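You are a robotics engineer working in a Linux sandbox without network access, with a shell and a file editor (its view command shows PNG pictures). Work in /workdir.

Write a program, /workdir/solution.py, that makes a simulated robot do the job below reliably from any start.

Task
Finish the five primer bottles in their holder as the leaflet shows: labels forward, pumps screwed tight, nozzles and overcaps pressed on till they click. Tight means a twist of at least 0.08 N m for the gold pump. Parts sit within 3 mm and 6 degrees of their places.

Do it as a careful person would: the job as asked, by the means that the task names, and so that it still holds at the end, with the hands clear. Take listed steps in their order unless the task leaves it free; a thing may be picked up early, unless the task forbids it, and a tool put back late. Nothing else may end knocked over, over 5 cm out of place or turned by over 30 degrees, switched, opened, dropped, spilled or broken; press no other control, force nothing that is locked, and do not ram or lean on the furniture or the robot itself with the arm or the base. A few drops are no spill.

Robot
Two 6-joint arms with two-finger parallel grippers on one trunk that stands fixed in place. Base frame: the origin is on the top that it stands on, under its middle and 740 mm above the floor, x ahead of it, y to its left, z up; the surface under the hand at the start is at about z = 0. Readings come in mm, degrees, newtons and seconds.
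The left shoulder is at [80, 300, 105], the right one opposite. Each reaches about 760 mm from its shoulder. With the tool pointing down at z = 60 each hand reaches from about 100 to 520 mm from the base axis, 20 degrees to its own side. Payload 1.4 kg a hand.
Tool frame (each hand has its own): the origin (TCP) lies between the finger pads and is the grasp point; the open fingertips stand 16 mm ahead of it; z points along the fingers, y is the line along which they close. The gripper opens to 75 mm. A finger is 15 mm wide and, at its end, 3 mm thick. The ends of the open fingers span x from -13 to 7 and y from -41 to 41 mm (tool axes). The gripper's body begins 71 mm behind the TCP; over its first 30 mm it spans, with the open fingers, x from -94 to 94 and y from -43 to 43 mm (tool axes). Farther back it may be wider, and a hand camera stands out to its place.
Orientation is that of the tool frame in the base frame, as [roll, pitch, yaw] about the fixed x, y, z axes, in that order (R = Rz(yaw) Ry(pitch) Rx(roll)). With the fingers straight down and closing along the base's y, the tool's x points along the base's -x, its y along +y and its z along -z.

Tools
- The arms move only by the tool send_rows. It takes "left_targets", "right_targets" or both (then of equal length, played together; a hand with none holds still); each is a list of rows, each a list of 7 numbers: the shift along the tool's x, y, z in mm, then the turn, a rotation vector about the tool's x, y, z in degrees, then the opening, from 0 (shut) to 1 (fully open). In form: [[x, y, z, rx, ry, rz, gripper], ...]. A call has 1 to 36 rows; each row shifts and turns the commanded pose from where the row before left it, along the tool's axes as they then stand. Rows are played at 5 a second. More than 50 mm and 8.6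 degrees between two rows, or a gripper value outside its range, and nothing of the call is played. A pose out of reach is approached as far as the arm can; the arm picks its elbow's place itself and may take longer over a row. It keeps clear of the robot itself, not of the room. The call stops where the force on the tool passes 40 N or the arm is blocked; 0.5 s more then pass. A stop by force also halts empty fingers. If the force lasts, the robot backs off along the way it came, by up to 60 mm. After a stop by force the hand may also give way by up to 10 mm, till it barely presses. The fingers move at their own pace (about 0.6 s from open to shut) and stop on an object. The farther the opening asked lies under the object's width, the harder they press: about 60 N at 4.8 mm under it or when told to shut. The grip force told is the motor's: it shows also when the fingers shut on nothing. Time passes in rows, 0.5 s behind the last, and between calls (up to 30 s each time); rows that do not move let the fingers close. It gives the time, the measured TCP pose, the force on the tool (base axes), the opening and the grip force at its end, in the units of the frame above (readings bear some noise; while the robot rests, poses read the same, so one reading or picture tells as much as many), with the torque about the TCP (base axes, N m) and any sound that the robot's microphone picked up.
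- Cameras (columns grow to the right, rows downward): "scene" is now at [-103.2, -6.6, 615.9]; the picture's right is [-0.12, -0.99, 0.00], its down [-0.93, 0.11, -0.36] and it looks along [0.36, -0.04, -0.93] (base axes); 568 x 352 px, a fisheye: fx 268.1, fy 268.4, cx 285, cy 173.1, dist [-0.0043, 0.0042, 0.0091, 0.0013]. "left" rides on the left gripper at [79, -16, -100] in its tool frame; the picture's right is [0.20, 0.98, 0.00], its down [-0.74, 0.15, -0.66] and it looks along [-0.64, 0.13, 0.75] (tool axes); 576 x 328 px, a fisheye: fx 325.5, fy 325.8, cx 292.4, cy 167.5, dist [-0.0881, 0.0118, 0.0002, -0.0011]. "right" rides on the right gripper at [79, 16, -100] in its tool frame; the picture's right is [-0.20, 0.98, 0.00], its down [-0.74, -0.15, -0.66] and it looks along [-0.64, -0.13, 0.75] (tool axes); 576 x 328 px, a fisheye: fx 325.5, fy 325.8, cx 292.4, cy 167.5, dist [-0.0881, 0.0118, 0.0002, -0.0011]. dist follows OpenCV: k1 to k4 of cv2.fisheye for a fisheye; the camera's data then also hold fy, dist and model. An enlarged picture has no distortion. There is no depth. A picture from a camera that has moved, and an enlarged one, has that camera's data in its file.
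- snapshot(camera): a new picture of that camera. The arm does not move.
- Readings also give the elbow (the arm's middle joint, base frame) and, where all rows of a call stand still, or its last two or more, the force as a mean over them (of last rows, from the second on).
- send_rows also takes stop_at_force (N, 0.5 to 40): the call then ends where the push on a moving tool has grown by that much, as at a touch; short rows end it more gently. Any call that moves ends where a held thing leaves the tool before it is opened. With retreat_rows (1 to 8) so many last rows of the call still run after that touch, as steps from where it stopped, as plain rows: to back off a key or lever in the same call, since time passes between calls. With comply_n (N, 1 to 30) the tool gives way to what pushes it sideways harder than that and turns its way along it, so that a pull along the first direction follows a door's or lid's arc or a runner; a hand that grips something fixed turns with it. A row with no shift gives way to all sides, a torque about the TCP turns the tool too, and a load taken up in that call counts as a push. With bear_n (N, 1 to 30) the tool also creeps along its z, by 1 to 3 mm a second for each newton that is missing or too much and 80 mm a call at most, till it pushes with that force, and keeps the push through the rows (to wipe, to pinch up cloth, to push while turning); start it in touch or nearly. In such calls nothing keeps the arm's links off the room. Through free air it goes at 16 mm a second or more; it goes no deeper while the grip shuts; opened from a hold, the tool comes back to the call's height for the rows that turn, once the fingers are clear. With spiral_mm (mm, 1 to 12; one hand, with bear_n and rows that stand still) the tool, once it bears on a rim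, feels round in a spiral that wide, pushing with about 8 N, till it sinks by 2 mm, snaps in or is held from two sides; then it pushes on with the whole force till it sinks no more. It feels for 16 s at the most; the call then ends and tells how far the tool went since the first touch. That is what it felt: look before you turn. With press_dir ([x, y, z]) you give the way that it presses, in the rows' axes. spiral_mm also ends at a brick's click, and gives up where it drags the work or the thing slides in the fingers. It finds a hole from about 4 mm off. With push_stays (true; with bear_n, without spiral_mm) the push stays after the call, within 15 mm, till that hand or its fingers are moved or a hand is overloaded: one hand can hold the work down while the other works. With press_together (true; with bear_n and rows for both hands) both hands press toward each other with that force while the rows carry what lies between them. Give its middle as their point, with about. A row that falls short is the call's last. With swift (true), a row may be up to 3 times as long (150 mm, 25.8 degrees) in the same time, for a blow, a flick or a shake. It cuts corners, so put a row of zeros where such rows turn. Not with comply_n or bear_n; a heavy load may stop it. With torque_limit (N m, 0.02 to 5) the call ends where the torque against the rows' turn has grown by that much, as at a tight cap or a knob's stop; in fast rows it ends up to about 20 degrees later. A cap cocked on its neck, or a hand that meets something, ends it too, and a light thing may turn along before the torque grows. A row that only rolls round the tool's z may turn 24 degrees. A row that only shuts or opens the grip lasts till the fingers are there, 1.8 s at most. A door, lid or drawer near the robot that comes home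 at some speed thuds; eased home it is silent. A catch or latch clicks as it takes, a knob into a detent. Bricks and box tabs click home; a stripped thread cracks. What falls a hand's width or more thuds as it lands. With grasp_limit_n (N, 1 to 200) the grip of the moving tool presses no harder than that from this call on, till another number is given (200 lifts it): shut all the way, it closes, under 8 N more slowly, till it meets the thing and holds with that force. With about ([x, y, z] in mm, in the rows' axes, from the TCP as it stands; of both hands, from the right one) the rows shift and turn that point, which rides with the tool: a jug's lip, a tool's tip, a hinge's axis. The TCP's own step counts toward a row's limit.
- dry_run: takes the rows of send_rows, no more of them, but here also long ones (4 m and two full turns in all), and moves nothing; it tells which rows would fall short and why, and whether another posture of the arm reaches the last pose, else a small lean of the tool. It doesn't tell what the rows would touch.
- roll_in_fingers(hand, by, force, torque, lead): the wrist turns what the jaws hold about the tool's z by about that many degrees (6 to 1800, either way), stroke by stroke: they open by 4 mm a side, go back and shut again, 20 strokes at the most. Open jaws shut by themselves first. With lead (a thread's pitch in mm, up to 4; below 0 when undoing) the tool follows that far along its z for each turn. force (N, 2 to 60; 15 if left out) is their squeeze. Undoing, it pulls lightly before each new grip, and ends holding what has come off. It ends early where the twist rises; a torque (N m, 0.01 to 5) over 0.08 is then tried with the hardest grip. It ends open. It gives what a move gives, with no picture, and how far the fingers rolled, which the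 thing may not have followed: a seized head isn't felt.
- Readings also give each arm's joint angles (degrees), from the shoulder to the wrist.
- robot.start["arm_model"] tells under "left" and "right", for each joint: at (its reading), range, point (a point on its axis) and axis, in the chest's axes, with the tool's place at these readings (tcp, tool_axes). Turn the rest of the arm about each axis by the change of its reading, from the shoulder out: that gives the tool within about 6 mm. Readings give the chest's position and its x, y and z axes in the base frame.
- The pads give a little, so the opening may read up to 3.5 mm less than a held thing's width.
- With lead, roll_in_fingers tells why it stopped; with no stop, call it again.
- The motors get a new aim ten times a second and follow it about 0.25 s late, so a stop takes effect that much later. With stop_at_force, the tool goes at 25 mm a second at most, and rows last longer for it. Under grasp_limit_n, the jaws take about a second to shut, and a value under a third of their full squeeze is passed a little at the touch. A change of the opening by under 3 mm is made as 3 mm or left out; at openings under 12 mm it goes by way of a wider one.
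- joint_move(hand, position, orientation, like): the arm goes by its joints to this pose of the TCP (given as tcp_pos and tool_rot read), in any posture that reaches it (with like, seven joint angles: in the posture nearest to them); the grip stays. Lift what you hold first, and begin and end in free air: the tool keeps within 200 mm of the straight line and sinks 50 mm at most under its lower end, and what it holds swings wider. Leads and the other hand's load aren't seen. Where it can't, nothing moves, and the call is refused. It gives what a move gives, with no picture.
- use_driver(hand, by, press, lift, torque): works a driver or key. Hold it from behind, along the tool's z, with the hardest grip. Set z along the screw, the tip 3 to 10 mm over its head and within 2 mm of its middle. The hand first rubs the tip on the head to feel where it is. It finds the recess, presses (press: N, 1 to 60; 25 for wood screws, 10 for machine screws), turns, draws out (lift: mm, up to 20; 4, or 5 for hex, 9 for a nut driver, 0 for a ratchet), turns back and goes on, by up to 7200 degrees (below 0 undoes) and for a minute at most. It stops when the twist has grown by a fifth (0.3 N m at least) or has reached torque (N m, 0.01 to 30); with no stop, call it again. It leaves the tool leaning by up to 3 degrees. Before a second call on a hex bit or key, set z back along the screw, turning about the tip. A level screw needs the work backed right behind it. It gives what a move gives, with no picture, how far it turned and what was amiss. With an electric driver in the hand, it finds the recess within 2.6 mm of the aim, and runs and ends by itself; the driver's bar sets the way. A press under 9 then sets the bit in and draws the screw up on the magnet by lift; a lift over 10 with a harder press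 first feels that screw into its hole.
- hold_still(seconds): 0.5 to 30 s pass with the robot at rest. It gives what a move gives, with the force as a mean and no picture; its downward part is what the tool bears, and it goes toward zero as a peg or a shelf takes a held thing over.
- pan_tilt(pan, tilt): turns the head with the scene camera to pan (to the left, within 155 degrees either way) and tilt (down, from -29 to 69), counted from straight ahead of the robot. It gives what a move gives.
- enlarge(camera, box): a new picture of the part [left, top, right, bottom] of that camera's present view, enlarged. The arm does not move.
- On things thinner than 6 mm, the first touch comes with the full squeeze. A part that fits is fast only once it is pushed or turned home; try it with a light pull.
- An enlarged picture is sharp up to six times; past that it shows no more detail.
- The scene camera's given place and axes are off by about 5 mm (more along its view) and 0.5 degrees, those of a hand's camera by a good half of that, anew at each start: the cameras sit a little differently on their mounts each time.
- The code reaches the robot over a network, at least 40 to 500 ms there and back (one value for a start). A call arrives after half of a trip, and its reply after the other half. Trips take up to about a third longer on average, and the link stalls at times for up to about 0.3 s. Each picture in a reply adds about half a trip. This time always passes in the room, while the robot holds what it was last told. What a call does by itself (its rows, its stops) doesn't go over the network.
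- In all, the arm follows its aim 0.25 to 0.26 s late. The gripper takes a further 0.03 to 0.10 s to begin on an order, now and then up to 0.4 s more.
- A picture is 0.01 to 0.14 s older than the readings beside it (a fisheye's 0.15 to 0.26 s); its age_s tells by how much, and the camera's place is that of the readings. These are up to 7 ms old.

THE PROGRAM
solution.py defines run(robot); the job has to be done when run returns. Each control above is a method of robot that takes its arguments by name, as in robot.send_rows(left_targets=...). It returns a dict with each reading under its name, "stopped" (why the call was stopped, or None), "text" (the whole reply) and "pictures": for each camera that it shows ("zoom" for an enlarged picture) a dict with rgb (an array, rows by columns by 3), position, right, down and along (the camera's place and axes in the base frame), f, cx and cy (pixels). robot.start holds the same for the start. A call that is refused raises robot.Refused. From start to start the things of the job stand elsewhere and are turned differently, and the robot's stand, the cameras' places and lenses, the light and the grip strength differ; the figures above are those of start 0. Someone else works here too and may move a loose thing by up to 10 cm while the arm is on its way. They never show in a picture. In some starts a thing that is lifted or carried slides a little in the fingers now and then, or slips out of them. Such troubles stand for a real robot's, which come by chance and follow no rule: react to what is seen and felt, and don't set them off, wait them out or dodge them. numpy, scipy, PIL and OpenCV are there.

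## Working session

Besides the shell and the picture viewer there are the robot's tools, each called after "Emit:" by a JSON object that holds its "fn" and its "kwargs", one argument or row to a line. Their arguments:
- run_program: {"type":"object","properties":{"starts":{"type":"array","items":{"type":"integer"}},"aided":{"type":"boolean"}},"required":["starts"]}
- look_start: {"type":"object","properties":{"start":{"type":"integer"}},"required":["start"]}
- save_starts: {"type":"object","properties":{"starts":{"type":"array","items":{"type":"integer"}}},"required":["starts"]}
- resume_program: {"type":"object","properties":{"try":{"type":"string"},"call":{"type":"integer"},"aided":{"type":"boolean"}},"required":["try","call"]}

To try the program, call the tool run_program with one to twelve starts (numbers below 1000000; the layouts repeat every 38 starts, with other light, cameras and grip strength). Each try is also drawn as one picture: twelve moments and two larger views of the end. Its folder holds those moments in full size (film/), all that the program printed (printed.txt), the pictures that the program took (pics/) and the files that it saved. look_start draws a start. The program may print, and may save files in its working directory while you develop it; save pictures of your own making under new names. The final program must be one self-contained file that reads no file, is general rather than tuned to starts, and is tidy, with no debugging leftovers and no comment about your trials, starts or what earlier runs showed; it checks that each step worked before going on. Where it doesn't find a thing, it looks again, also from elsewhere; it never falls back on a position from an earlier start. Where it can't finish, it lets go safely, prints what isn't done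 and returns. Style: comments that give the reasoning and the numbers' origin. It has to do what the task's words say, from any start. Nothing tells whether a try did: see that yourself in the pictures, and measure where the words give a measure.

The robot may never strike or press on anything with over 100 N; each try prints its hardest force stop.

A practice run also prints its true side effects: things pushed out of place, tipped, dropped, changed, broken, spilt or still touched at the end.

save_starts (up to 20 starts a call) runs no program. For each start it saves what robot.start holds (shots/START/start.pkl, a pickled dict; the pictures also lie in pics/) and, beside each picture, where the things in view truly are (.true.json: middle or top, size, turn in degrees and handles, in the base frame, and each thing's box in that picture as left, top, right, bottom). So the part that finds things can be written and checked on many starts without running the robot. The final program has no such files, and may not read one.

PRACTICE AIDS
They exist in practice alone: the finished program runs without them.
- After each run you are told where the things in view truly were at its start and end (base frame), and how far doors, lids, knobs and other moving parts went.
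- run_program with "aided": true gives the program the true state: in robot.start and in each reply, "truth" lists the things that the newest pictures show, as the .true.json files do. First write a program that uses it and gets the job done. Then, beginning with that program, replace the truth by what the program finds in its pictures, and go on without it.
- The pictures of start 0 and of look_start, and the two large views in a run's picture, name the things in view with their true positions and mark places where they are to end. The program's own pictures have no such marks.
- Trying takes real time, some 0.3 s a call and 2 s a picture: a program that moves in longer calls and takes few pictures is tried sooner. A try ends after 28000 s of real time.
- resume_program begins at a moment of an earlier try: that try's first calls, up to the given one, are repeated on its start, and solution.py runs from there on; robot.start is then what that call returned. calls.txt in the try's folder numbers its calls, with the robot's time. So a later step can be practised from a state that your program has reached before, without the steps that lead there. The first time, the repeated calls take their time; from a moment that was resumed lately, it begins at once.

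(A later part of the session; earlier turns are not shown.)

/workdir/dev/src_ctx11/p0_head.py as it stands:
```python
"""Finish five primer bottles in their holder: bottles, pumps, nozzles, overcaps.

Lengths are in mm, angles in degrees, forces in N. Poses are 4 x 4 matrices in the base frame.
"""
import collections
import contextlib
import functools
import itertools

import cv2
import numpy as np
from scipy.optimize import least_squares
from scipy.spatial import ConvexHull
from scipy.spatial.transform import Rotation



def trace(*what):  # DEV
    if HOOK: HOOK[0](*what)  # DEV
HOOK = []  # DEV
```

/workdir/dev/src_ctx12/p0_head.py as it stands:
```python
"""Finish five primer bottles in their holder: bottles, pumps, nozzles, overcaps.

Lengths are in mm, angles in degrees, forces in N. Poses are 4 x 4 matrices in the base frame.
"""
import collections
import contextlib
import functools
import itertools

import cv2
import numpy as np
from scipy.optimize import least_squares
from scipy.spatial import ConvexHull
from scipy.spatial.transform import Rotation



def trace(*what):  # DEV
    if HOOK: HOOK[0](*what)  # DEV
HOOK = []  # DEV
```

```bash
cd /workdir/dev; cat src/p0_head.py src/p4_robot.py src/p5_motion.py
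```

```text
"""Finish five primer bottles in their holder: bottles, pumps, nozzles, overcaps.

The readings are several mm and degrees off, and the parts have about 1 mm of play. So the program
  1. calibrates both arms and all cameras on the bolted holder and rack;
  2. finds the loose parts by fitting their outlines to enlarged pictures;
  3. takes each part in the leaflet's order, by way of a free spot if it is hemmed in or lies badly;
  4. measures the held part and its seat in one picture, fits it, and checks that it is home.
After any setback it frees its hands, looks for all loose parts afresh and goes on from there.

Lengths are in mm, angles in degrees, forces in N. Poses are 4 x 4 matrices in the base frame.
"""
import collections
import contextlib
import functools
import itertools

import cv2
import numpy as np
from scipy.spatial import ConvexHull
from scipy.spatial.transform import Rotation



def trace(*what):  # DEV
    if HOOK: HOOK[0](*what)  # DEV
HOOK = []  # DEV


# ======================================================================================
# Driving the robot
# ======================================================================================

class Trouble(Exception):
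    """A step did not work out; whoever catches this looks again and tries anew."""


class NoWay(Trouble):
    """The arm cannot get there, and has not moved."""


class Blocked(Trouble):
    """The hand has met something."""


# What an arm's readings leave out: the joints' offsets, their flex in degrees per N m, the
# gears' play, and how the camera and the arm's foot sit. Means and spreads are from fits.
OFFSET, FLEX, PLAY, MOUNT, FOOT = (slice(6 * k, 6 * k + 6) for k in range(5))
ERROR_MEAN = np.r_[[0] * 6, 0, 0.05, 0.15, 0.2, 1.0, 0, 0.1, 0.04, 0.04, 0.04, 0.04, 0.08, [0] * 12]
ERROR_SPREAD = np.r_[1.8, 1.5, 1.8, 2.2, 2.0, 3.0, 0.01, 0.07, 0.15, 0.4, 0.7, 0.1, [0.06] * 6,
                     [2.5] * 3, [0.3] * 3, 8, 5, 2.5, 0.3, 0.7, 0.01]


class Arm:
    """One arm. Poses and joint angles are the true ones unless they are called read or aim."""

    def __init__(self, rig, name):
        self.rig, self.name, self.side = rig, name, 1 if name == "left" else -1
        self.read = rig.tool_reading(name)
        self.aim, self.aim_known = self.read, False
        self.given_mount = inv(self.read) @ camera_pose(rig.lenses[name])
        self.play, self.motors = np.zeros(6), self.read_q
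        self.lead = np.zeros(6)  # of the joints' aim over their readings, as last seen in free air
        self.opening = FULL_OPENING
        self.held = self.grip = self.hold = None  # the part in the fingers, how, and its pose in the tool's frame
        self.set_errors(ERROR_MEAN)

    def set_errors(self, errors):
        self.errors = errors
        self.mount = self.given_mount @ step(errors[MOUNT])
        self.foot = moved(np.eye(4), errors[FOOT], arm_base(self.side))

    def bias(self, q):
        """True less read joint angles."""
        return self.errors[OFFSET] + self.errors[FLEX] * gravity_torques(self.side, q) - self.errors[PLAY] * self.play

    def frames(self, q):
        return [self.foot @ frame for frame in link_poses(self.side, q)]

    def forward(self, q):
        return self.foot @ forward(self.side, q)

    def inverse(self, T):
        return inverse(self.side, inv(self.foot) @ T)

    def room(self, q):
        return joint_room(q - self.errors[OFFSET])

    @property
    def read_q(self):
        return inverse(self.side, self.read)

    @property
    def q(self):
        return self.read_q + self.bias(self.read_q)

    @property
    def pose(self):
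        return self.forward(self.q)

    @property
    def width(self):
        return self.rig.readings[self.name + "_gripper_width"]

    @property
    def parked(self):
        return abs(self.read_q - PARKED).max() < 12

    def note(self, read):
        """Take a new reading of the tool's pose."""
        self.read = read
        self.motors_at(self.read_q)
        if self.held:
            self.held.pose = self.pose @ self.hold

    def motors_at(self, q):
        """Keep track of the side of its play on which each gear lies."""
        self.play = np.clip(self.play + (q - self.motors) / np.maximum(self.errors[PLAY], 0.03), -1, 1)
        self.motors = q

    def body(self, with_camera=True, q=None):
        q = self.q if q is None else q
        hand = hand_pieces(self.width) + CAMERA_PIECES[self.side] * with_camera
        return [Thing("robot", self.forward(q), hand)] + [
            Thing("robot", frame, pieces) for frame, pieces in zip(self.frames(q), LINK_PIECES)]

    def rows_to(self, aims):
        rows = []
        for aim in aims:
            rows.append([*map(float, twist_of(inv(self.aim) @ aim)), self.opening / FULL_OPENING])
            self.aim, q = aim, inverse(self.side, aim)
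            self.motors_at(np.clip(self.motors, q - 0.5, q + 0.5))  # friction lets them lag so much
        return rows

    def aims_along(self, corners, pace=lambda q: 1.0):
        """Aims along straight lines in joint space; pace tells which share of a row's limit each step may take."""
        aims, here = [], inverse(self.side, self.aim)
        for corner in corners:
            fine = np.linspace(here, corner, 60)
            poses = forward(self.side, fine)
            steps = inv(poses[:-1]) @ poses[1:]
            sizes = np.maximum(norm(steps[:, :3, 3], axis=1) / 48,
                               np.degrees(Rotation.from_matrix(steps[:, :3, :3]).magnitude()) / 8.2)
            run = np.r_[0, np.cumsum(sizes / pace(fine[1:]) + 1e-9)]
            at = np.interp(np.linspace(0, run[-1], int(run[-1]) + 2)[1:], run, np.linspace(0, 1, 60))
            aims += list(forward(self.side, here + at[:, None] * (corner - here)))
            here = corner
        return aims


class Rig:
    """The robot's controls, its newest readings and its cameras."""

    def __init__(self, robot):
        self.robot, self.readings = robot, robot.start
        self.lenses = robot.start["pictures"]
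        self.arms = [Arm(self, "left"), Arm(self, "right")]
        self.wood = {name: wood_colour(picture) for name, picture in self.lenses.items()}
        self.head, self.head_error = camera_pose(self.lenses["scene"]), np.eye(4)
        self.things = []  # all that is known to stand on the bench
        self.snaps = 0    # how many have been heard
        self.dice = np.random.default_rng(2)

    def tool_reading(self, name):
        T = shift(*self.readings[name + "_tcp_pos"])
        T[:3, :3] = Rotation.from_euler("xyz", self.readings[name + "_tool_rot"], degrees=True).as_matrix()
        return T

    def call(self, control, **arguments):
        try:
            reply = getattr(self.robot, control)(**arguments)
        except self.robot.Refused as refusal:
            for arm in self.arms:
                arm.aim, arm.aim_known = arm.read, False
            raise Trouble(f"{control} was refused: {refusal}") from None
        self.snaps += any(line.startswith("heard") and "snap" in line for line in reply["text"].splitlines())
        if "left_tcp_pos" in reply:
            self.readings = reply
            for arm in self.arms:
                arm.note(self.tool_reading(arm.name))
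        return reply

    def play(self, aims, **options):
        """Send each arm through its aims. Gives the last reply; after a stop the rest is dropped."""
        count = max(len(each) for each in aims.values())
        aims = {arm: list(each) + [each[-1]] * (count - len(each)) for arm, each in aims.items()}
        for first in range(0, count, 36):
            rows = {arm.name + "_targets": arm.rows_to(each[first:first + 36]) for arm, each in aims.items()}
            reply = self.call("send_rows", **rows, **options)
            if "out of reach" in reply["text"]:
                reply["stopped"] = "out of reach"
            if reply["stopped"] or "bear_n" in options or "comply_n" in options:
                for arm in aims:
                    arm.aim, arm.aim_known = arm.read, False
            if reply["stopped"]:
                break
        return reply

    def besides(self, *things):
        return [thing for thing in self.things if thing not in things]

    def turn_head(self, pan, tilt):
        self.call("pan_tilt", pan=pan, tilt=tilt)
        self.head = camera_pose(self.call("snapshot", camera="scene")["pictures"]["scene"])

    def look(self, arm, points):
        """An enlarged view of these points, from that arm's camera or (with None) the head's."""
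        name = arm.name if arm else "scene"
        lens = self.lenses[name]
        pose = arm.pose @ arm.mount if arm else self.head @ self.head_error
        pixels = fisheye_pixels(lens, apply(inv(pose), points))
        size = np.array(lens["rgb"].shape[1::-1])
        low, high = np.clip(pixels.min(0), 0, size), np.clip(pixels.max(0), 0, size)
        half = np.clip((high - low).max() / 2, 48, size / 2)  # 96 px is the sharpest enlargement
        middle = np.clip((low + high) / 2, half, size - half)
        corners = [int(round(v)) for v in (*(middle - half), *(middle + half))]
        picture = self.call("enlarge", camera=name, box=corners)["pictures"]["zoom"]
        if arm:
            arm.note(camera_pose(picture) @ inv(arm.given_mount))
            pose = arm.pose @ arm.mount
        else:
            pose = camera_pose(picture) @ self.head_error
        parts = [part for each in self.arms for part in each.body(with_camera=each is not arm)]
        return View(picture, pose, self.wood[name], parts)


# ======================================================================================
# Keeping clear, and getting about
# ======================================================================================

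PARKED = np.array([-10, -45, 95, 45, 90, 0.0])  # drawn back and up, out of the head camera's view
OVER_PARTS = 110.0                              # well over a loose bottle (76), wherever it may have been put
FAR = 45.0                                      # gaps wider than this are all the same


def gaps(centres, radii, things):
    """For each set of balls, its least distance from things (FAR at most)."""
    least = np.full(centres.shape[:-1], FAR)
    radii = np.broadcast_to(radii, least.shape)
    low, high = centres.reshape(-1, 3).min(0), centres.reshape(-1, 3).max(0)
    for thing in things:
        reach = thing.radius + FAR
        if norm(thing.middle - np.clip(thing.middle, low, high)) < reach + radii.max():
            near = ((centres - thing.middle) ** 2).sum(-1) < (reach + radii) ** 2
            if near.any():
                least[near] = np.minimum(least[near], thing.distance(centres[near]) - radii[near])
    return least.min(-1)


def carried_points(arm):
    return apply(arm.hold, arm.held.skin) if arm.held else np.zeros((0, 3))


def clearances(arm, q, opening, carried=(), without=(), other_q=None):
    """How far the arm and the points that it carries stay from things, robot and bench at the joint angles q."""
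    frames, balls = arm.frames(q), hand_balls(arm.side, opening)
    tool = frames[-1] @ shift(*TCP)
    hand = apply(tool, balls[:, :3])
    links = [apply(frames[k], each[:, :3]) for k, each in LINK_BALLS.items()]
    centres = np.concatenate([hand, *links, apply(tool, np.reshape(carried, (-1, 3)))], -2)
    radii = np.concatenate([balls[:, 3], *(each[:, 3] for each in LINK_BALLS.values()), np.zeros(len(carried))])
    things = arm.rig.besides(arm.held, *without)
    robot = [part for other in arm.rig.arms if other is not arm for part in other.body(q=other_q)]
    robot += [thing for thing in things if thing.kind == "pole"]
    # The robot's pieces are generous, and the controller's gap has its own margin; dry_run has the last word.
    to_robot = np.interp(gaps(centres, radii, robot), (-40, -16, -4, 30, FAR), (-24, 0, 2, 11, FAR))
    to_itself = np.interp(controller_gap(q - arm.errors[OFFSET]), (-30, -6, 0, 14, FAR), (-24, 0, 3, 11, FAR))
    # The bench's height is known far better than any thing's place, so the fingertips need less of a gap.
    to_bench = ((hand[..., 2] - balls[:, 3]) * np.where(balls[:, 2] > -15, 5.0, 1.3)).min(-1)
    to_things = gaps(centres, radii, [thing for thing in things if thing not in robot])
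    return np.array([to_things, np.minimum(to_robot, to_itself), to_bench])


def clearance(arm, q, opening, carried=(), without=()):
    """The least of these, once the other arm has drawn back."""
    return clearances(arm, q, opening, carried, without, PARKED).min(0)


def lowest(arm, q, carried=()):
    """The height of the lowest point of the hand and of what it carries."""
    balls = np.vstack([hand_balls(arm.side, arm.opening), *(np.r_[point, 0] for point in carried)])
    return (apply(arm.forward(q), balls[:, :3])[..., 2] - balls[:, 3]).min(-1)


def reachable(arm, T):
    """Joint angles for T, with the hand tipped outward as far as its wrist needs for that."""
    out = heading(T[:3, 3] - arm_base(arm.side))
    tips = turn("z", out) @ turn("y", -np.arange(0, 90, 1.0)) @ turn("z", -out)
    q = arm.inverse(shift(*T[:3, 3]) @ tips @ shift(*-T[:3, 3]) @ T)
    possible = arm.room(q + (0, 0, 0, 3, 0, 0)) > 1  # the controller keeps the wrist some degrees from its end
    if not possible.any():
        raise Trouble(f"the {arm.name} arm does not reach there")
    return q[possible.argmax()]


def way_out(arm, q, direction, margin):
    """Postures from q in that direction, till the hand is clear of everything or would draw nearer to something."""
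    path, carried = [q], carried_points(arm)
    with contextlib.suppress(Trouble):
        for distance in range(15, 166, 15):
            path.append(reachable(arm, shift(*distance * direction) @ arm.forward(q)))
    path = np.array(path)
    gap = np.minimum(clearances(arm, path, arm.opening, carried)[:2], [[margin], [6]])
    enough = (gap[0] == margin) & (lowest(arm, path, carried) > OVER_PARTS)
    enough[:-1] |= (gap[:, 1:] < np.maximum.accumulate(gap, 1)[:, :-1] - 2.5).any(0)
    enough[-1] = True
    return list(path[:enough.argmax() + 1])


def is_clear(arm, corners, margin):
    """Whether the way through these joint angles keeps that margin from things, and stays over all loose parts."""
    if len(corners) > 2 and arm.room(np.array(corners[1:-1])).min() < 3:
        return False
    path = np.vstack([np.linspace(a, b, int(abs(b - a).max() / 2.5) + 2) for a, b in zip(corners, corners[1:])])
    run = np.r_[0, np.cumsum(norm(np.diff(arm.forward(path)[:, :3, 3], axis=0), axis=1))]

    def keeps(gap, wanted, slope):
        # Next to its ends the way may be as tight as these are, and has to open up from there.
        ends = np.minimum(gap[0] + slope * run, gap[-1] + slope * (run[-1] - run))
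        return (gap >= np.minimum(wanted, ends - 2.5)).all()

    if not keeps(lowest(arm, path, carried_points(arm)), OVER_PARTS - 10, 0.5):
        return False
    to_things, to_robot, _ = clearances(arm, path, arm.opening, carried_points(arm))
    return keeps(to_things, margin, margin / 160) and keeps(to_robot, 8, 0.03)


def routes(arm, goal, least):
    """Clear ways in joint space, as lists of corners: out, across (over raised postures if need be) and in.

    Those come first that go straight up and down, and of these the ones with most room.
    """
    def tucked(q, share):
        return q + share * (np.r_[q[0], -15, 75, 70, 90, q[5]] - q)

    def directions(q):
        """Up, back along the fingers, and up and away from the arm's foot."""
        T = arm.forward(q)
        return UP, -T[:3, 2], unit(UP + 0.7 * unit((T[:3, 3] - arm_base(arm.side)) * (1, 1, 0)))

    def crossings(a, b):
        yield []
        for share in (0.15, 0.35, 0.65, 1.0):
            yield [tucked((a + b) / 2, share)]
            yield [tucked(a, share), tucked(b, share)]
        for _ in range(12):
            yield [tucked(q, dice.uniform(0.1, 1)) + dice.normal(0, (15, 10, 10, 10, 15, 15)) for q in (a, b)]

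    dice = np.random.default_rng(0)
    for k, margin in itertools.product(range(3), (margin for margin in (36, 22, 12) if margin >= least)):
        out, back = (way_out(arm, q, directions(q)[k], margin) for q in (arm.q, goal))
        for across in crossings(out[-1], back[-1]):
            if is_clear(arm, [out[-1], *across, back[-1]], margin):
                yield [*out[1:], *across, *back[::-1]]
                break


def follow(arm, corners):
    """Go through these true joint angles. At speed the arm strays by over 15 mm, so it slows near things."""
    def pace(aims):
        gap = clearances(arm, aims + arm.bias(aims[0]), arm.opening, carried_points(arm))[0]
        return np.interp(gap, (15, FAR), (0.3, 1))

    aims = arm.aims_along([q - arm.bias(q) for q in corners], pace)
    if arm.rig.play({arm: aims + aims[-1:]})["stopped"]:
        raise Trouble(f"the {arm.name} arm was stopped on its way")
    arm.lead = inverse(arm.side, arm.aim) - arm.read_q


def objections(arm, corners):
    """Whether the controller has something against going through these joint angles, and whether against the last."""
    aims = arm.aims_along([q - arm.bias(q) for q in corners])
    aims = [arm.aim] + aims[::-(len(aims) // 36 + 1)][::-1]
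    rows = [[*map(float, twist_of(inv(a) @ b)), arm.opening / FULL_OPENING] for a, b in zip(aims, aims[1:])]
    text = arm.rig.call("dry_run", **{arm.name + "_targets": rows})["text"]
    return "fall short" in text, "no clear posture" in text


def find_aim(arm):
    """Rows count from the commanded pose, which is not told; a joint move of no length fixes it."""
    if not arm.aim_known:
        angles = Rotation.from_matrix(arm.read[:3, :3]).as_euler("xyz", degrees=True)
        arm.aim = arm.read
        with contextlib.suppress(Trouble):
            reply = arm.rig.call("joint_move", hand=arm.name, position=arm.read[:3, 3].tolist(),
                                 orientation=angles.tolist())
            arm.aim_known = not reply["stopped"]


def travel(arm, goal, onward=(), least=12):
    """Go to these joint angles through free air, provided that the tool can go on through the poses onward."""
    find_aim(arm)
    for way in routes(arm, goal, least):
        refused, hopeless = objections(arm, way + [arm.inverse(T) for T in onward])
        if not refused:
            return follow(arm, way)
        if hopeless:
            break
    raise NoWay(f"there is no clear way for the {arm.name} arm")


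def aims_for(arm, poses):
    """Aims for these poses of the tool, with the lead over the readings that the joints last needed.

    So those that have no need to move stay where friction holds them.
    """
    path = arm.inverse(np.array(poses))
    if arm.room(path).min() < -1:
        raise Trouble(f"the {arm.name} arm cannot go straight there")
    aims = [forward(arm.side, q - arm.bias(q) + arm.lead) for q in path]
    return line(arm.aim, aims[0], 30.0) + aims[1:]


def line(start, end, stride):
    """Poses from start to end, no more than stride mm and 5 degrees apart."""
    twist = motion_between(start, end, start[:3, 3])
    count = int(max(norm(twist[:3]) / stride, norm(twist[3:]) / 5)) + 1
    return [moved(start, twist * k / count, start[:3, 3]) for k in range(1, count + 1)]


def go_through(arm, poses):
    aims = aims_for(arm, poses)
    if arm.rig.play({arm: aims + aims[-1:]})["stopped"]:
        raise Trouble(f"the {arm.name} hand was stopped")


def steer(arm, T, tolerance, point=(0, 0, 8), stride=14.0):
    """Bring the tool straight to T, till that point of it is within tolerance; height counts half.

    The joints trail their aim by some millimetres, so this is corrected after each stride.
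    Friction makes a correction land about 0.5 mm off at random, so the last may take a few.
    """
    find_aim(arm)
    lag = (arm.aim - arm.read)[:3, 3]
    for goal in line(arm.pose, T, stride) + [None] * 5:
        arm.lead = inverse(arm.side, arm.aim) - arm.read_q
        miss = motion_between(arm.pose, T, apply(arm.pose, point))
        if norm(miss[:3] * (1, 1, 0.5)) < tolerance and norm(miss[3:]) < 0.8:
            break
        if goal is None:  # a full correction tends to overshoot
            goal = moved(arm.pose, 0.85 * miss, apply(arm.pose, point))
        go_through(arm, line(arm.pose, goal, 8.0))
        trace("lag", norm((arm.aim - arm.read)[:3, 3] - lag))
        if norm((arm.aim - arm.read)[:3, 3] - lag) > 13:  # the arm gives about 1 mm to a newton
            raise Blocked(f"the {arm.name} hand has met something")
    arm.lead = inverse(arm.side, arm.aim) - arm.read_q


def relax(arm):
    """Take back whatever the arm presses with."""
    find_aim(arm)
    aims = arm.aims_along([arm.read_q + arm.lead])
    arm.rig.play({arm: aims + aims[-1:]})


def rise(arm, height):
    """Go straight up; the hand tips outward if its wrist needs that."""
    find_aim(arm)
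    heights = np.linspace(0, height, int(height / 10) + 2)[1:]
    go_through(arm, [arm.forward(reachable(arm, raised(arm.pose, each))) for each in heights])


def set_opening(arm, opening, **options):
    arm.opening = opening
    return arm.rig.play({arm: [arm.aim] * 2}, **options)


def park(arm):
    if not arm.parked:
        travel(arm, PARKED)


def take_turn(arm):
    """Only one arm works at a time; the other draws back."""
    for other in arm.rig.arms:
        if other is not arm:
            park(other)
```

```bash
cd /workdir/dev; cat src/p1_geometry.py; cat wrapper.py
```

```text
# ======================================================================================
# Rigid motions
# ======================================================================================

inv = np.linalg.inv
norm = np.linalg.norm
UP = np.array([0.0, 0.0, 1.0])


def shift(x=0.0, y=0.0, z=0.0):
    T = np.eye(4)
    T[:3, 3] = x, y, z
    return T


def turn(axis, degrees):
    """Rotation about 'x', 'y' or 'z'; an array of angles gives a stack of poses."""
    a = np.radians(degrees)
    i, j = {"x": (1, 2), "y": (2, 0), "z": (0, 1)}[axis]
    T = np.tile(np.eye(4), np.shape(a) + (1, 1))
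    T[..., i, i] = T[..., j, j] = np.cos(a)
    T[..., j, i] = np.sin(a)
    T[..., i, j] = -np.sin(a)
    return T


def apply(T, points):
    return np.asarray(points, float) @ np.swapaxes(T[..., :3, :3], -1, -2) + (
        T[:3, 3] if T.ndim == 2 else T[..., None, :3, 3])


def step(twist):
    """The pose given by a shift and a rotation vector."""
    T = shift(*twist[:3])
    T[:3, :3] = Rotation.from_rotvec(twist[3:], degrees=True).as_matrix()
    return T


def twist_of(T):
    return np.r_[T[:3, 3], Rotation.from_matrix(T[:3, :3]).as_rotvec(degrees=True)]


def moved(T, twist, pivot):
    """T turned about the point pivot and then shifted, both along the base's axes."""
    return shift(*pivot) @ step(twist) @ shift(*-np.asarray(pivot)) @ T


def motion_between(A, B, pivot):
    """The twist with which moved(A, twist, pivot) is B."""
    return twist_of(shift(*-np.asarray(pivot)) @ B @ inv(A) @ shift(*pivot))


def unit(v):
    return v / norm(v, axis=-1, keepdims=True)


def heading(v):
    return np.degrees(np.arctan2(v[1], v[0]))


def angle_between(a, b):
    return np.degrees(np.arccos(np.clip(unit(a) @ unit(b), -1, 1)))


def around(point, radius):
    return point + radius * np.vstack([np.eye(3), -np.eye(3)])


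def raised(T, height):
    return shift(z=height) @ T


def aligned(T, direction, pivot):
    """T turned the shortest way about pivot till its z axis has that direction."""
    axis = np.cross(T[:3, 2], direction)
    axis *= angle_between(T[:3, 2], direction) / max(norm(axis), 1e-9)
    return moved(T, np.r_[0, 0, 0, axis], pivot)


# ======================================================================================
# Shapes: every thing is a few convex pieces, used both to find it and to keep clear of it
# ======================================================================================

class Piece:
    """A convex solid, or (solid=False) a flat mark on one, of one colour."""

    def __init__(self, corners, colour, solid=True, round_=False, traced=True):
        self.corners = np.array(corners, float)
        self.colour, self.solid, self.round, self.traced = colour, solid, round_, traced
        low, high = self.corners.min(0), self.corners.max(0)
        self.middle, self.half = (low + high) / 2, (high - low) / 2
        self.radius = norm(self.corners - self.middle, axis=1).max()
        if solid:
            coarse = self.corners[::2] if round_ else self.corners
            self.planes = np.unique(ConvexHull(coarse).equations.round(5), axis=0)

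    def raised(self, height):
        return Piece(self.corners + height * UP, self.colour, self.solid, self.round, self.traced)

    def distance(self, points):
        """Signed distance of points from the piece."""
        d = abs(points - self.middle)
        if self.round:
            d = np.stack([np.hypot(d[..., 0], d[..., 1]) - self.half[0], d[..., 2] - self.half[2]], -1)
        elif len(self.planes) <= 12:
            return (points @ self.planes[:, :3].T + self.planes[:, 3]).max(-1)
        else:
            d = d - self.half
        return norm(np.maximum(d, 0), axis=-1) + np.minimum(d.max(-1), 0)

    def entry(self, eye, rays):
        """How far along each ray from eye the piece begins; infinite where it is missed."""
        result = np.full(len(rays), np.inf)
        to_middle = self.middle - eye
        near = (rays @ to_middle) ** 2 > to_middle @ to_middle - self.radius ** 2
        if near.any():
            slope = rays[near] @ self.planes[:, :3].T + 1e-12
            t = -(self.planes[:, :3] @ eye + self.planes[:, 3]) / slope
            enter = np.where(slope < 0, t, -np.inf).max(1)
            leave = np.where(slope > 0, t, np.inf).min(1)
            result[near] = np.where((enter < leave) & (enter > 0), enter, np.inf)
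        return result


def ring(radius, z, x=0.0, y=0.0, n=40):
    a = np.arange(n) * 2 * np.pi / n
    return np.stack([x + radius * np.cos(a), y + radius * np.sin(a), np.full(n, z)], 1)


def lathe(profile, colour, x=0.0, y=0.0, **options):
    """A solid of revolution through the (radius, z) points of profile."""
    return Piece(np.vstack([ring(r, z, x, y) for r, z in profile]), colour, round_=True, **options)


def disc(radius, z, colour, x=0.0, y=0.0):
    return Piece(ring(radius, z, x, y), colour, solid=False)


def box(xs, ys, zs, colour, **options):
    flat = min(len(xs), len(ys), len(zs)) == 1
    return Piece(list(itertools.product(xs, ys, zs)), colour, solid=not flat, **options)


def rounded_square(half, corner, z):
    arc = ring(corner, z, n=16)
    signs = np.repeat([(1, 1), (-1, 1), (-1, -1), (1, -1)], 5, axis=0)
    order = np.concatenate([np.arange(4 * k, 4 * k + 5) % 16 for k in range(4)])
    return arc[order] + np.c_[signs * (half - corner), np.zeros(20)]


# The sizes below were measured in enlarged pictures. A part's frame lies in the middle of
# its lower end, with z along its axis; a bottle has the same label toward +x and -x.
COLOURS = ("green", "yellow", "orange", "pink", "purple")  # the leaflet's order, left to right
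PITCH, HOLDER_TOP, POCKET_FLOOR = 60.0, 25.35, 6.4


def bottle_shape(colour):
    body = [rounded_square(*row) for row in ((16.4, 2.8, 0), (17, 3.3, 0.8), (17, 3.3, 59.2), (16.3, 2.8, 60.3))]
    return [Piece(np.vstack(body + [ring(8, 62, n=20)]), colour),
            lathe([(8, 62), (8.7, 66), (8.7, 72.5), (7.7, 75.8)], colour),
            disc(6.7, 75.8, "dark")] + [box((x,), (-13.1, 13.1), (27.7, 50.1), "light") for x in (-17, 17)]


SHAPES = {colour: bottle_shape(colour) for colour in COLOURS}
SHAPES["pump"] = [
    lathe([(12, 52.3), (12.5, 52.8), (12.5, 68.8), (12.1, 69.2)], "gold"),  # collar
    lathe([(10.2, 69.2), (10.2, 75.3), (9.6, 75.9)], "gold"),               # the step that takes the overcap
    lathe([(2.5, 75.9), (2.5, 85.4), (1.9, 86)], "white"),                  # stem
    lathe([(1.8, 34.2), (4.6, 41.4), (4.6, 52.3)], "white"),                # pump body
    lathe([(1.8, 0), (1.8, 34.2)], "white")]                                # dip tube
SHAPES["nozzle"] = [lathe([(7.95, 0), (7.95, 13), (6.9, 14)], "white")]
SHAPES["overcap"] = [lathe([(12.7, 0), (12.7, 29.3), (12.1, 30)], "dark")]
SHAPES["holder"] = [box((-31.8, 31.8), (-151.85, 151.85), (0, HOLDER_TOP), "slate"),
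                    box((-12, 12), (-176, 176), (0, 7), "slate", traced=False)] + [
    box((-17.55, 17.55), (y - 17.55, y + 17.55), (HOLDER_TOP - 1.27,), "dark") for y in PITCH * np.arange(-2, 3)]
SHAPES["rack"] = [box((-120.1, 120.1), (-20, 20), (0, 58.1), "white"),
                  box((-144, 144), (-12, 12), (0, 7), "white", traced=False)] + [
    disc(5.74, 58.1, "dark", x=x) for x in 48.0 * np.arange(-2, 3)]


class Thing:
    """Something in the room: its kind, its pose and the pieces that it is made of."""

    def __init__(self, kind, pose, pieces=None):
        self.kind, self.pose = kind, pose
        self.quality = 1.0       # how well it matched when it was found
        self.ends_known = False  # whether its open end has been made out
        self.pieces = SHAPES[kind] if pieces is None else pieces
        corners = np.vstack([piece.corners for piece in self.pieces])
        self.local_middle = (corners.min(0) + corners.max(0)) / 2
        self.radius = norm(corners - self.local_middle, axis=1).max()
        self.skin = np.vstack([piece.corners[::5 if piece.round else 2] for piece in self.pieces if piece.solid])

    @property
    def middle(self):
        return apply(self.pose, self.local_middle)

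    @property
    def axis(self):
        return self.pose[:3, 2]

    def point(self, height):
        """The point of its axis at that height over its lower end."""
        return apply(self.pose, (0, 0, height))

    def corners(self):
        return apply(self.pose, np.vstack([piece.corners for piece in self.pieces]))

    def distance(self, points):
        local = apply(inv(self.pose), points)
        return np.min([piece.distance(local) for piece in self.pieces if piece.solid], axis=0)

    def at(self, pose):
        """A copy of it in another pose."""
        other = object.__new__(Thing)
        other.__dict__.update(self.__dict__, pose=pose)
        return other

import sys; sys.path.insert(0,'/workdir/dev')
from runner import *
def run(robot): go(robot)
```

```bash
cd /workdir/runs/050_start23; cat printed.txt; sed -n 760,830p calls.txt | cut -c1-200; ls pics | awk -F_ '$1>=820 && $1<=870' | grep png
```

```text
Looking again, as the left arm was stopped on its way.
Looking again, as the right hand has met something.
Looking again, as the right hand has met something.
Looking again, as the right hand has met something.
Looking again, as the left hand has met something.
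Looking again, as the left hand has met something.
Looking again, as the left hand has met something.
Looking again, as no pump can be taken.
Looking again, as the nozzle is not where it should be.
All five bottles are finished.
760 1215.2 s send_rows
761 1216.8 s send_rows
762 1218.2 s send_rows
763 1218.2 s enlarge
764 1218.4 s dry_run
765 1223.8 s send_rows
766 1224.9 s send_rows
767 1225.0 s enlarge
768 1226.3 s send_rows
769 1227.3 s send_rows
770 1228.3 s send_rows
771 1229.5 s send_rows
772 1230.6 s send_rows
773 1231.8 s send_rows
774 1233.0 s send_rows
775 1233.0 s enlarge
776 1234.1 s send_rows
777 1235.1 s send_rows
778 1236.1 s send_rows
779 1237.2 s send_rows
780 1238.4 s send_rows
781 1239.4 s send_rows
782 1241.0 s send_rows
783 1242.6 s send_rows
784 1242.7 s dry_run
785 1248.9 s send_rows
786 1249.0 s dry_run
787 1254.6 s send_rows
788 1254.7 s enlarge
789 1255.9 s send_rows
790 1257.1 s send_rows
791 1258.3 s send_rows
792 1260.6 s send_rows
793 1266.6 s send_rows
794 1267.7 s send_rows
795 1273.7 s send_rows
796 1274.9 s send_rows
797 1276.3 s send_rows
798 1277.2 s send_rows
799 1278.4 s send_rows
800 1279.4 s send_rows
801 1280.2 s joint_move
802 1280.3 s dry_run
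803 1286.9 s send_rows
804 1287.3 s dry_run
805 1291.5 s send_rows
806 1291.5 s enlarge
807 1291.8 s dry_run
808 1297.6 s send_rows
809 1297.6 s enlarge
810 1297.9 s dry_run
811 1305.1 s send_rows
812 1305.2 s enlarge
813 1306.3 s send_rows
814 1307.4 s send_rows
815 1309.0 s send_rows
816 1309.1 s dry_run
817 1314.1 s send_rows
818 1316.0 s pan_tilt
819 1316.0 s snapshot
820 1316.1 s enlarge
821 1316.2 s enlarge
822 1317.6 s pan_tilt
823 1317.6 s snapshot
824 1317.7 s enlarge
825 1317.8 s enlarge
826 1319.3 s pan_tilt
827 1319.3 s snapshot
828 1319.5 s enlarge
829 1319.5 s enlarge
830 1320.9 s pan_tilt
826_zoom.png
839_zoom.png
858_zoom.png
861_zoom.png
864_zoom.png
```

```bash
cd /workdir/dev; cat src/p2_vision.py; cat runner.py
```

```text
# ======================================================================================
# Vision: colours, and fitting a thing's outline to the edges in a picture
# ======================================================================================

# Colours are judged against the bench's wood, which cancels each camera's cast and gain.
# Each is a stretch in the plane (ln red/green, ln blue/green), counted from neutral grey,
# with its width and its range of ln(green / wood's green).
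GREY_IN_WOOD = (-0.19, 0.30)
PALETTE = {
    "wood": ((0.15, -0.24), (0.26, -0.40), 0.035, (-0.75, 0.40)),
    "green": ((-0.25, -0.22), (-0.80, -0.45), 0.10, (-1.2, 0.8)),
    "yellow": ((0.09, -0.62), (0.19, -1.60), 0.045, (-0.9, 0.9)),
    "orange": ((0.42, -0.50), (0.85, -1.20), 0.06, (-1.4, 0.5)),
    "pink": ((0.30, 0.05), (0.80, 0.35), 0.08, (-1.4, 0.6)),
    "purple": ((0.18, 0.35), (0.45, 0.95), 0.08, (-1.6, 0.4)),
    "gold": ((0.19, -0.58), (0.52, -1.25), 0.05, (-1.3, 0.9)),
    "white": ((0.00, 0.02), (0.06, -0.11), 0.04, (-0.30, 1.0)),
    "slate": ((-0.07, 0.12), (0.02, -0.04), 0.04, (-1.25, -0.20)),
    "black": ((-0.06, 0.12), (0.28, -0.42), 0.08, (-2.6, -1.00)),
}
GRID_LOW, GRID_STEP, GRID_SIZE = np.array([-1.0, -1.8, -2.4]), np.array([0.02, 0.03, 0.08]), (100, 100, 44)


def colour_tables():
    """For each colour, the chance that a pixel of given chroma and brightness has it."""
    a, b, v = (low + gap * np.arange(n) for low, gap, n in zip(GRID_LOW, GRID_STEP, GRID_SIZE))
    chroma = np.stack(np.meshgrid(a, b, indexing="ij"), -1)
    fit = {}
    for name, (start, end, width, (dimmest, brightest)) in PALETTE.items():
        along = np.subtract(end, start)
        share = np.clip((chroma - start) @ along / (along @ along), 0, 1)
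        off = norm(chroma - start - share[..., None] * along, axis=-1) / width
        out = np.maximum(0, np.maximum(dimmest - v, v - brightest)) / 0.1
        fit[name] = (1 + (off[..., None] ** 2 + out ** 2) / 6) ** -4  # a bell with long tails
    total = sum(fit.values()) + 0.004
    fit["yellow"] += 0.6 * fit["gold"]  # in the shade it mirrors the wood, and looks golden
    return {name: (value / total).astype(np.float32).ravel() for name, value in fit.items()}


COLOUR_TABLES = colour_tables()


def sample(image, points):
    """Bilinear samples of an image at an array of (column, row) points."""
    flat = points.reshape(-1, points.shape[-2], 2).astype(np.float32)
    values = cv2.remap(image, flat[..., 0], flat[..., 1], cv2.INTER_LINEAR, borderMode=cv2.BORDER_REPLICATE)
    return values.reshape(points.shape[:-1] + image.shape[2:])


def camera_pose(picture):
    T = shift(*picture["position"])
    axes = np.array([picture["right"], picture["down"], picture["along"]]).T
    T[:3, :3] = Rotation.from_matrix(axes).as_matrix()
    return T


def fisheye_pixels(lens, points):
    """Where points, given in the camera's axes, lie in its whole picture."""
    off = np.hypot(points[..., :1], points[..., 1:2]) + 1e-9
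    angle = np.minimum(np.arctan2(off, points[..., 2:]), 1.5)
    bent = angle * (1 + sum(k * angle ** (2 * n + 2) for n, k in enumerate(lens["dist"])))
    return points[..., :2] / off * bent * (lens["f"], lens["fy"]) + (lens["cx"], lens["cy"])


def wood_colour(picture):
    """The bench's colour in a whole picture: the commonest hue among the brownish pixels."""
    rgb = cv2.blur(picture["rgb"].astype(np.float32), (5, 5)).reshape(-1, 3) + 4
    chroma = np.log(rgb[:, ::2] / rgb[:, 1:2])
    brown = (chroma[:, 0] > 0.08) & (chroma[:, 1] < -0.15) & (rgb[:, 1] > 40)
    typical = brown & (norm(chroma - np.median(chroma[brown], 0), axis=1) < 0.08)
    return np.median(rgb[typical], 0) - 4


class View:
    """An enlarged picture (these have no distortion) and its camera's pose."""

    def __init__(self, picture, pose, wood, robot_parts=()):
        self.rgb = cv2.GaussianBlur(picture["rgb"].astype(np.float32), (0, 0), 0.6)
        self.size = np.array(self.rgb.shape[1::-1])
        self.f, self.centre = picture["f"], np.array([picture["cx"], picture["cy"]])
        self.pose, self.wood, self.robot_parts = pose, wood, list(robot_parts)
        self.maps = {}
        # The exposure changes from picture to picture, so take the wood's brightness from this one.
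        log = np.log((self.rgb[::6, ::6].reshape(-1, 3) + 4) / (wood + 4))
        wooden = (norm(log[:, ::2] - log[:, 1:2], axis=1) < 0.09) & (log[:, 1] > -0.7)
        if wooden.mean() > 0.08:
            self.wood = (wood + 4) * np.exp(np.median(log[wooden, 1])) - 4

    @property
    def eye(self):
        return self.pose[:3, 3]

    def depth(self, points):
        return (points - self.eye) @ self.pose[:3, 2]

    def in_front(self, corners):
        """The corners of what is left of a convex piece once the part beside and behind the camera is cut off."""
        depths = self.depth(corners) - 40
        ahead = depths > 0
        near, far = corners[~ahead][:, None], corners[ahead]
        share = depths[~ahead][:, None] / (depths[~ahead][:, None] - depths[ahead])
        return np.vstack([far, (near + share[..., None] * (far - near)).reshape(-1, 3)])

    def project(self, points):
        local = (points - self.eye) @ self.pose[:3, :3]
        return self.f * local[..., :2] / np.maximum(local[..., 2:], 1.0) + self.centre

    def rays(self, pixels):
        flat = (np.asarray(pixels, float) - self.centre) / self.f
        return unit(np.concatenate([flat, np.ones_like(flat[..., :1])], -1) @ self.pose[:3, :3].T)

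    def on_level(self, pixels, z):
        rays = self.rays(pixels)
        return self.eye + rays * (z - self.eye[2]) / np.minimum(rays[..., 2:], -1e-3)

    def scale(self, point):
        """Pixels per mm at that point."""
        return self.f / max(self.depth(point), 1.0)

    def shows(self, pixels, border=4):
        return ((pixels > border) & (pixels < self.size - 1 - border)).all(-1)

    def likeness(self, colour):
        """A map that rises by about 1 from outside to inside a piece of that colour."""
        if "index" not in self.maps:
            log = np.log((self.rgb + 4) / (self.wood + 4).astype(np.float32))
            coords = (log[..., 0] - log[..., 1] - GREY_IN_WOOD[0],
                      log[..., 2] - log[..., 1] - GREY_IN_WOOD[1], log[..., 1])
            cells = [np.clip((c - low) / gap + 0.5, 0, n - 1).astype(np.int32)
                     for c, low, gap, n in zip(coords, GRID_LOW, GRID_STEP, GRID_SIZE)]
            self.maps["index"] = np.ravel_multi_index(cells, GRID_SIZE)
            self.maps["dark"] = -3.5 * log.mean(2)  # merely darker than what lies round it
            self.maps["light"] = -self.maps["dark"]
        if colour not in self.maps:
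            self.maps[colour] = COLOUR_TABLES[colour][self.maps["index"]]
        return self.maps[colour]


def first_hits(eye, rays, things):
    """For each piece of things that some ray meets: the piece and the rays' distances to it."""
    for thing in things:
        to_middle = thing.middle - eye
        if ((rays @ to_middle) ** 2 > to_middle @ to_middle - thing.radius ** 2).any():
            local_eye, local_rays = apply(inv(thing.pose), eye), rays @ thing.pose[:3, :3]
            for piece in thing.pieces:
                if piece.solid:
                    yield thing, piece, piece.entry(local_eye, local_rays)


class Outline:
    """Points along the visible edges of a thing's pieces, with outward normals in the picture.

    With free, all of the outline counts, shown or not. With plain, an edge counts whatever
    its colours are: that suits a thing that is known to be there, in any shade and before any background.
    """

    def __init__(self, view, thing, others, count=160, free=False, plain=False):
        hulls = []
        for piece in thing.pieces:
            corners = view.in_front(apply(thing.pose, piece.corners))
            if piece.traced and len(corners) > 2:
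                pixels = view.project(corners)
                order = cv2.convexHull(pixels.astype(np.float32), returnPoints=False)[:, 0]
                order = np.r_[order, order[0]]
                hulls.append((piece, corners[order], pixels[order]))
        length = sum(norm(np.diff(pixels, axis=0), axis=1).sum() for _, _, pixels in hulls)
        spacing = np.clip(length / count, 2.0, 12.0)
        points, normals, owners = [np.zeros((0, 3))], [np.zeros((0, 2))], []
        for piece, corners, pixels in hulls:
            sides = np.diff(pixels, axis=0) + 1e-9
            run = np.r_[0, np.cumsum(norm(sides, axis=1))]
            at = np.arange(min(spacing, run[-1]) / 2, run[-1], spacing)
            side = np.searchsorted(run, at) - 1
            share = ((at - run[side]) / (run[side + 1] - run[side]))[:, None]
            nearness = 1 / view.depth(corners)[:, None]  # so that the points are evenly spread in the picture
            first, second = nearness[side] * (1 - share), nearness[side + 1] * share
            points.append((corners[side] * first + corners[side + 1] * second) / (first + second))
            normals.append(unit(sides[side])[:, ::-1] * (1, -1))
            owners += [piece] * len(at)
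        points, normals, owners = np.vstack(points), np.vstack(normals), np.array(owners)
        keep = view.shows(view.project(points)) | free
        self.total = len(points)
        points, normals, owners = points[keep], normals[keep], owners[keep]

        # An edge is of no use where something stands before it, or has its colour behind it.
        colours = np.array([piece.colour for piece in owners], dtype="U8")
        slack = np.array([0.8 if piece.solid else 3.0 for piece in owners])
        nearest, alike = np.full(len(points), np.inf), np.zeros(len(points), bool)
        around = [thing] + [other for other in others if other is not thing] + view.robot_parts * (not free)
        for other, piece, reach in first_hits(view.eye, unit(points - view.eye), around):
            if other is thing:
                reach[owners == piece] = np.inf
            closer = reach < nearest
            nearest[closer] = reach[closer]
            alike[closer] = (colours[closer] == piece.colour) & (other is thing or not plain)
        visible = nearest > norm(points - view.eye, axis=1) - slack
        keep = visible & ~alike
        self.points, self.normals, self.colours = points[keep], normals[keep], colours[keep]
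        self.owners, self.pixels = owners[keep], view.project(points[keep])
        self.view, self.floor = view, 0.55 if plain else 0.12
        self.scale = view.scale(self.points.mean(0) if keep.any() else thing.middle)
        self.gap = max(2.0, 0.9 * self.scale)  # glossy rims mirror the bench; judge past them

    def likeness(self, pixels):
        """Each point's own colour map, read at pixels (one row of them for each point)."""
        values = np.zeros(pixels.shape[:-1], np.float32)
        for colour in set(self.colours):
            mine = self.colours == colour
            values[mine] = sample(self.view.likeness(colour), pixels[mine])
        return values

    def contrast(self, offsets, gap):
        """How much more the inside than the outside has the right colour, offsets away."""
        at = self.pixels[:, None] + offsets
        across = gap * self.normals[:, None]
        return np.clip(self.likeness(at - across) - self.likeness(at + across), -0.3, 1.0)

    def agreement(self, offsets):
        """For each column of offsets, how well the outline lies on edges if its points are moved by them."""
        at, across = self.pixels[:, None] + offsets, 0.7 * self.gap * self.normals[:, None]
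        inner, outer = sample(self.view.rgb, at - across), sample(self.view.rgb, at + across)
        sharpness = np.minimum(norm(inner - outer, axis=-1) / (inner + outer + 40).mean(-1) / 0.1, 1)
        return (sharpness * (self.floor + (1 - self.floor) * self.contrast(offsets, self.gap))).mean(0)

    def edges(self, reach):
        """The likeliest edge along each normal: its offset in pixels and its worth from 0 to 1."""
        offsets = np.arange(-reach - 1.5, reach + 1.6, 0.5)
        line = offsets[None, :, None] * self.normals[:, None]
        tangents = (self.normals[:, ::-1] * (1, -1))[:, None]
        profile = sum(sample(self.view.rgb, self.pixels[:, None] + line + k * tangents) for k in (-1.2, 0, 1.2))
        slope = norm(profile[:, 4:] - profile[:, :-4], axis=2)
        relative = slope / (profile[:, 2:-2].mean(2) + 60)
        offsets = offsets[2:-2]
        contrast = np.maximum(self.contrast(line[:, 2:-2], self.gap), 0)
        peak = np.zeros(slope.shape, bool)
        peak[:, 1:-1] = (slope[:, 1:-1] >= slope[:, :-2]) & (slope[:, 1:-1] > slope[:, 2:])
        worth = peak * np.minimum(relative / 0.12, 1) * (self.floor + (1 - self.floor) * contrast)
        best = np.clip((worth * np.sqrt(relative) * np.exp(-(offsets / reach) ** 2)).argmax(1), 1, len(offsets) - 2)
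        rows = np.arange(len(best))
        before, top, after = (slope[rows, best + k] for k in (-1, 0, 1))
        between = np.clip(0.5 * (before - after) / np.minimum(before - 2 * top + after, -1e-9), -0.5, 0.5)
        return offsets[best] + 0.5 * between, worth[rows, best]


def best_shift(view, thing, others, reach):
    """Slide the outline over the picture by up to reach pixels; gives (score, shift in pixels)."""
    outline = Outline(view, thing, others, count=90)
    if len(outline.pixels) < 12:
        return 0.0, np.zeros(2)
    best = np.zeros(2)
    while True:
        gap = max(reach / 7, 1.0)
        ticks = np.arange(-reach, reach + 0.01, gap)
        offsets = best + np.stack(np.meshgrid(ticks, ticks), -1).reshape(-1, 2)
        scores = outline.contrast(offsets[None], max(gap * 0.8, outline.gap * 0.8)).sum(0)
        best = offsets[scores.argmax()]
        if gap <= 1.5:
            # A half hidden thing has to match better than a free one to score as much.
            return scores.max() / (0.7 * len(outline.pixels) + 0.3 * outline.total), best
        reach = gap * 1.5


class Fit:
    """A thing's pose as fitted to views, starting from a pose that is known to within spread.

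    spread holds six standard deviations: shifts along and turns about axes (a 3 x 3 matrix
    of columns), through the point pivot. Afterwards score is the share of the visible
    outline that lies on edges, count the number of its points, and seen their share of all.
    """

    def __init__(self, views, thing, others, spread, reach=6.0, axes=np.eye(3), pivot=None, start=None, plain=False):
        pivot = thing.middle if pivot is None else pivot
        frame = np.kron(np.eye(2), axes)
        prior = np.zeros((7, 7))
        prior[:6, :6] = frame @ np.diag(1 / np.square(spread)) @ frame.T
        # The seventh unknown is how much wider the thing looks. A small round one is shaded toward its
        # outline and looks up to 0.3 mm narrower, which must not be taken for 3 mm more of distance.
        prior[6, 6] = (0.25 if thing.kind in ("nozzle", "overcap") else 0.001) ** -2
        self.pose, self.pivot, self.plain = thing.pose if start is None else start, pivot, plain
        self.score = self.seen = self.count = 0
        for pixels in np.r_[np.geomspace(max(reach, 2.0), 2.0, 4), 2.0]:
            current = thing.at(self.pose)
            found = [self._measure(view, current, [o for o in others if o is not thing], pixels) for view in views]
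            found = [each for each in found if each]
            if not found:
                self.score = self.seen = self.count = 0
                return
            slopes, offsets, worth, noise, seen = (np.concatenate(column) for column in zip(*found))
            so_far, change = np.r_[motion_between(thing.pose, self.pose, pivot), 0], np.zeros(7)
            for width in (pixels, pixels / 2, pixels / 3):
                miss = offsets - slopes @ change
                weight = worth / noise ** 2 / (1 + (miss / width) ** 2) ** 2
                information = slopes.T @ (slopes * weight[:, None])
                change = np.linalg.solve(information + prior, slopes.T @ (weight * offsets) - prior @ so_far)
            self.pose, self.covariance = moved(self.pose, change[:6], pivot), inv(information + prior)[:6, :6]
            tolerance = 1.0 + noise.min() / 3
            self.score = np.mean(np.minimum(worth / 0.5, 1) * (abs(offsets - slopes @ change) < tolerance))
            self.seen, self.count = seen.max(), len(offsets)

    def _measure(self, view, thing, others, reach):
        outline = Outline(view, thing, others, count=220, plain=self.plain)
        count = len(outline.pixels)
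        if count < 10:
            return None
        offsets, worth = outline.edges(reach)
        flat = (outline.pixels - view.centre) / view.f
        in_camera = np.c_[outline.normals, -(outline.normals * flat).sum(1)]
        along = in_camera @ view.pose[:3, :3].T * (view.f / view.depth(outline.points))[:, None]
        slopes = np.c_[along, np.radians(np.cross(outline.points - self.pivot, along)), np.full(count, outline.scale)]
        # Neighbouring edge points err alike, so together they count as about 25 independent
        # ones, each good to 0.4 px or to the 0.1 mm that the shapes are known to.
        noise = np.hypot(0.4, 0.1 * outline.scale) * np.sqrt(max(count / 25, 1))
        return slopes, offsets, worth, np.full(count, noise), [count / outline.total]

"""Development wrapper: logs, overlays and checkpoints around the real program."""
from exp_cal import *
import core
def f(p): return f'{p.kind}({p.middle[0]:.0f},{p.middle[1]:.0f},{p.middle[2]:.0f}|{np.degrees(np.arccos(np.clip(p.axis[2],-1,1))):.0f})'
def how(m):
    T=m.part.pose@inv(m.hold); return f'{m.arm.name[0]} slant{np.degrees(np.arccos(-T[2,2])):.0f} bank{np.degrees(np.arcsin(abs(T[2,1]))):.0f} w{m.grip.width:.0f} s{m.score:.1f}'
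class JobTracer(Tracer):
    lags=[]
    def __call__(s,what,*a):
        if what!='lag' and s.lags: log('  lags',*s.lags); s.lags.clear()
        n=s.robot.n+s.base; g=s.g; t=f"[{n} {g.readings['clock']:.0f}s {time.time()-s.t0:.0f}r]"
        if what=='move':
            m=a[1]; log('==',t,f(m.part),how(m),'->',a[2] if a[2] is not None else f(m.part.at(m.goal)),a[0].counts)
        elif what=='step': checkpoint(a[0],g,f'ck{n}.pkl'); log('checkpoint',n)
        elif what=='stock': log('stock',t,[f(p)+f'{getattr(p,"quality",0):.2f}' for p in a[0].loose()])
        elif what=='trouble': log('!!',t,a[1],'|',brief(s.robot.last)[:300]); log(''.join(traceback.format_tb(a[1].__traceback__)[1:]).replace('/workdir/dev/','').replace('\n   ','')[:900])
        elif what=='lag': s.lags.append(round(a[0]))
        elif what=='push': log(f'  [{n}] push aim {a[0]:.0f} left {a[1]:.1f} force {a[2]:.1f}','SNAP'*a[3])
        else: Tracer.__call__(s,what,*a)
class Listening(Logged):
    def __getattr__(s,name):
        fn=Logged.__getattr__(s,name)
        def call(**k):
            r=fn(**k); b=brief(r) if name!='dry_run' else ''
            if (r['stopped'] and 'torque' not in r['stopped']) or ('heard' in b and 'snap' not in b): log(f'  [{s.n}] ~~',name,b[:300])
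            return r
        return call
def go(robot,ck=None,prep=None):
    robot=Listening(robot); robot.views=[]; keep_cases()
    try:
        if ck:
            job=pickle.load(open(ck,'rb')); g=job.rig; g.robot=robot; g.readings=robot.start
        else: job=Job(robot); g=job.rig
        record_views(g,robot); tr=JobTracer(g,robot); tr.t0=time.time(); tr.base=int(ck.split('ck')[-1][:-4]) if ck else 0
        if prep: prep(job)
        (job.work(),job.wind_up()) if ck else job.run()
    finally: robot.save(views=robot.views); pickle.dump(CASES,open('cases.pkl','wb'))
CASES=[]
def freeze(things): return [(t.kind,t.pose.copy(),None if t.kind in SHAPES else t.pieces) for t in things]
def keep_cases():
    m0,h0=core.measure,core.measure_hold
    def measure(view,thing,others,*a,**k):
        CASES.append(dict(what='measure',n=view.n,thing=freeze([thing])[0],others=freeze([o for o in others if norm(o.middle-thing.middle)<o.radius+260]),a=a,k=k)); return m0(view,thing,others,*a,**k)
    def measure_hold(arm,view,*a,**k):
        p=arm.held; CASES.append(dict(what='hold',n=view.n,thing=freeze([p])[0],others=freeze([o for o in arm.rig.besides(p) if norm(o.middle-p.middle)<o.radius+400]),tool=arm.pose,grip=GRIPS[p.kind].index(arm.grip) if arm.grip in GRIPS[p.kind] else 0)); return h0(arm,view,*a,**k)
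    core.measure,core.measure_hold=measure,measure_hold
def load_cases(run,pick=lambda c:True):
    d=f'/workdir/runs/{run}'; cs=[c for c in pickle.load(open(d+'/cases.pkl','rb')) if pick(c)]
    for c in cs:
        v=load_view(d,c['n']); yield dict(c,view=v,thing=Thing(*c['thing']),others=[Thing(*o) for o in c['others']],run=run)
_L={}
def load_view(d,n):
    if d not in _L: _L.clear(); _L[d]=({e['n']:e for e in load_run(d) if 'refused' not in e},{r['n']:r for r in pickle.load(open(d+'/extra.pkl','rb'))['views']})
    lg,vs=_L[d]; r=vs[n]; parts=[]
    for side,q,foot,w,cam in r['bodies']:
        parts+=[Thing('robot',foot@forward(side,q),hand_pieces(w)+CAMERA_PIECES[side]*cam)]+[Thing('robot',foot@f,p) for f,p in zip(link_poses(side,q),LINK_PIECES)]
    v=View(rgb(lg[n]['pics']['zoom']),r['pose'],r['wood'],parts); v.__dict__.update({k:x for k,x in r.items() if k not in('pose','wood')}); return v
```

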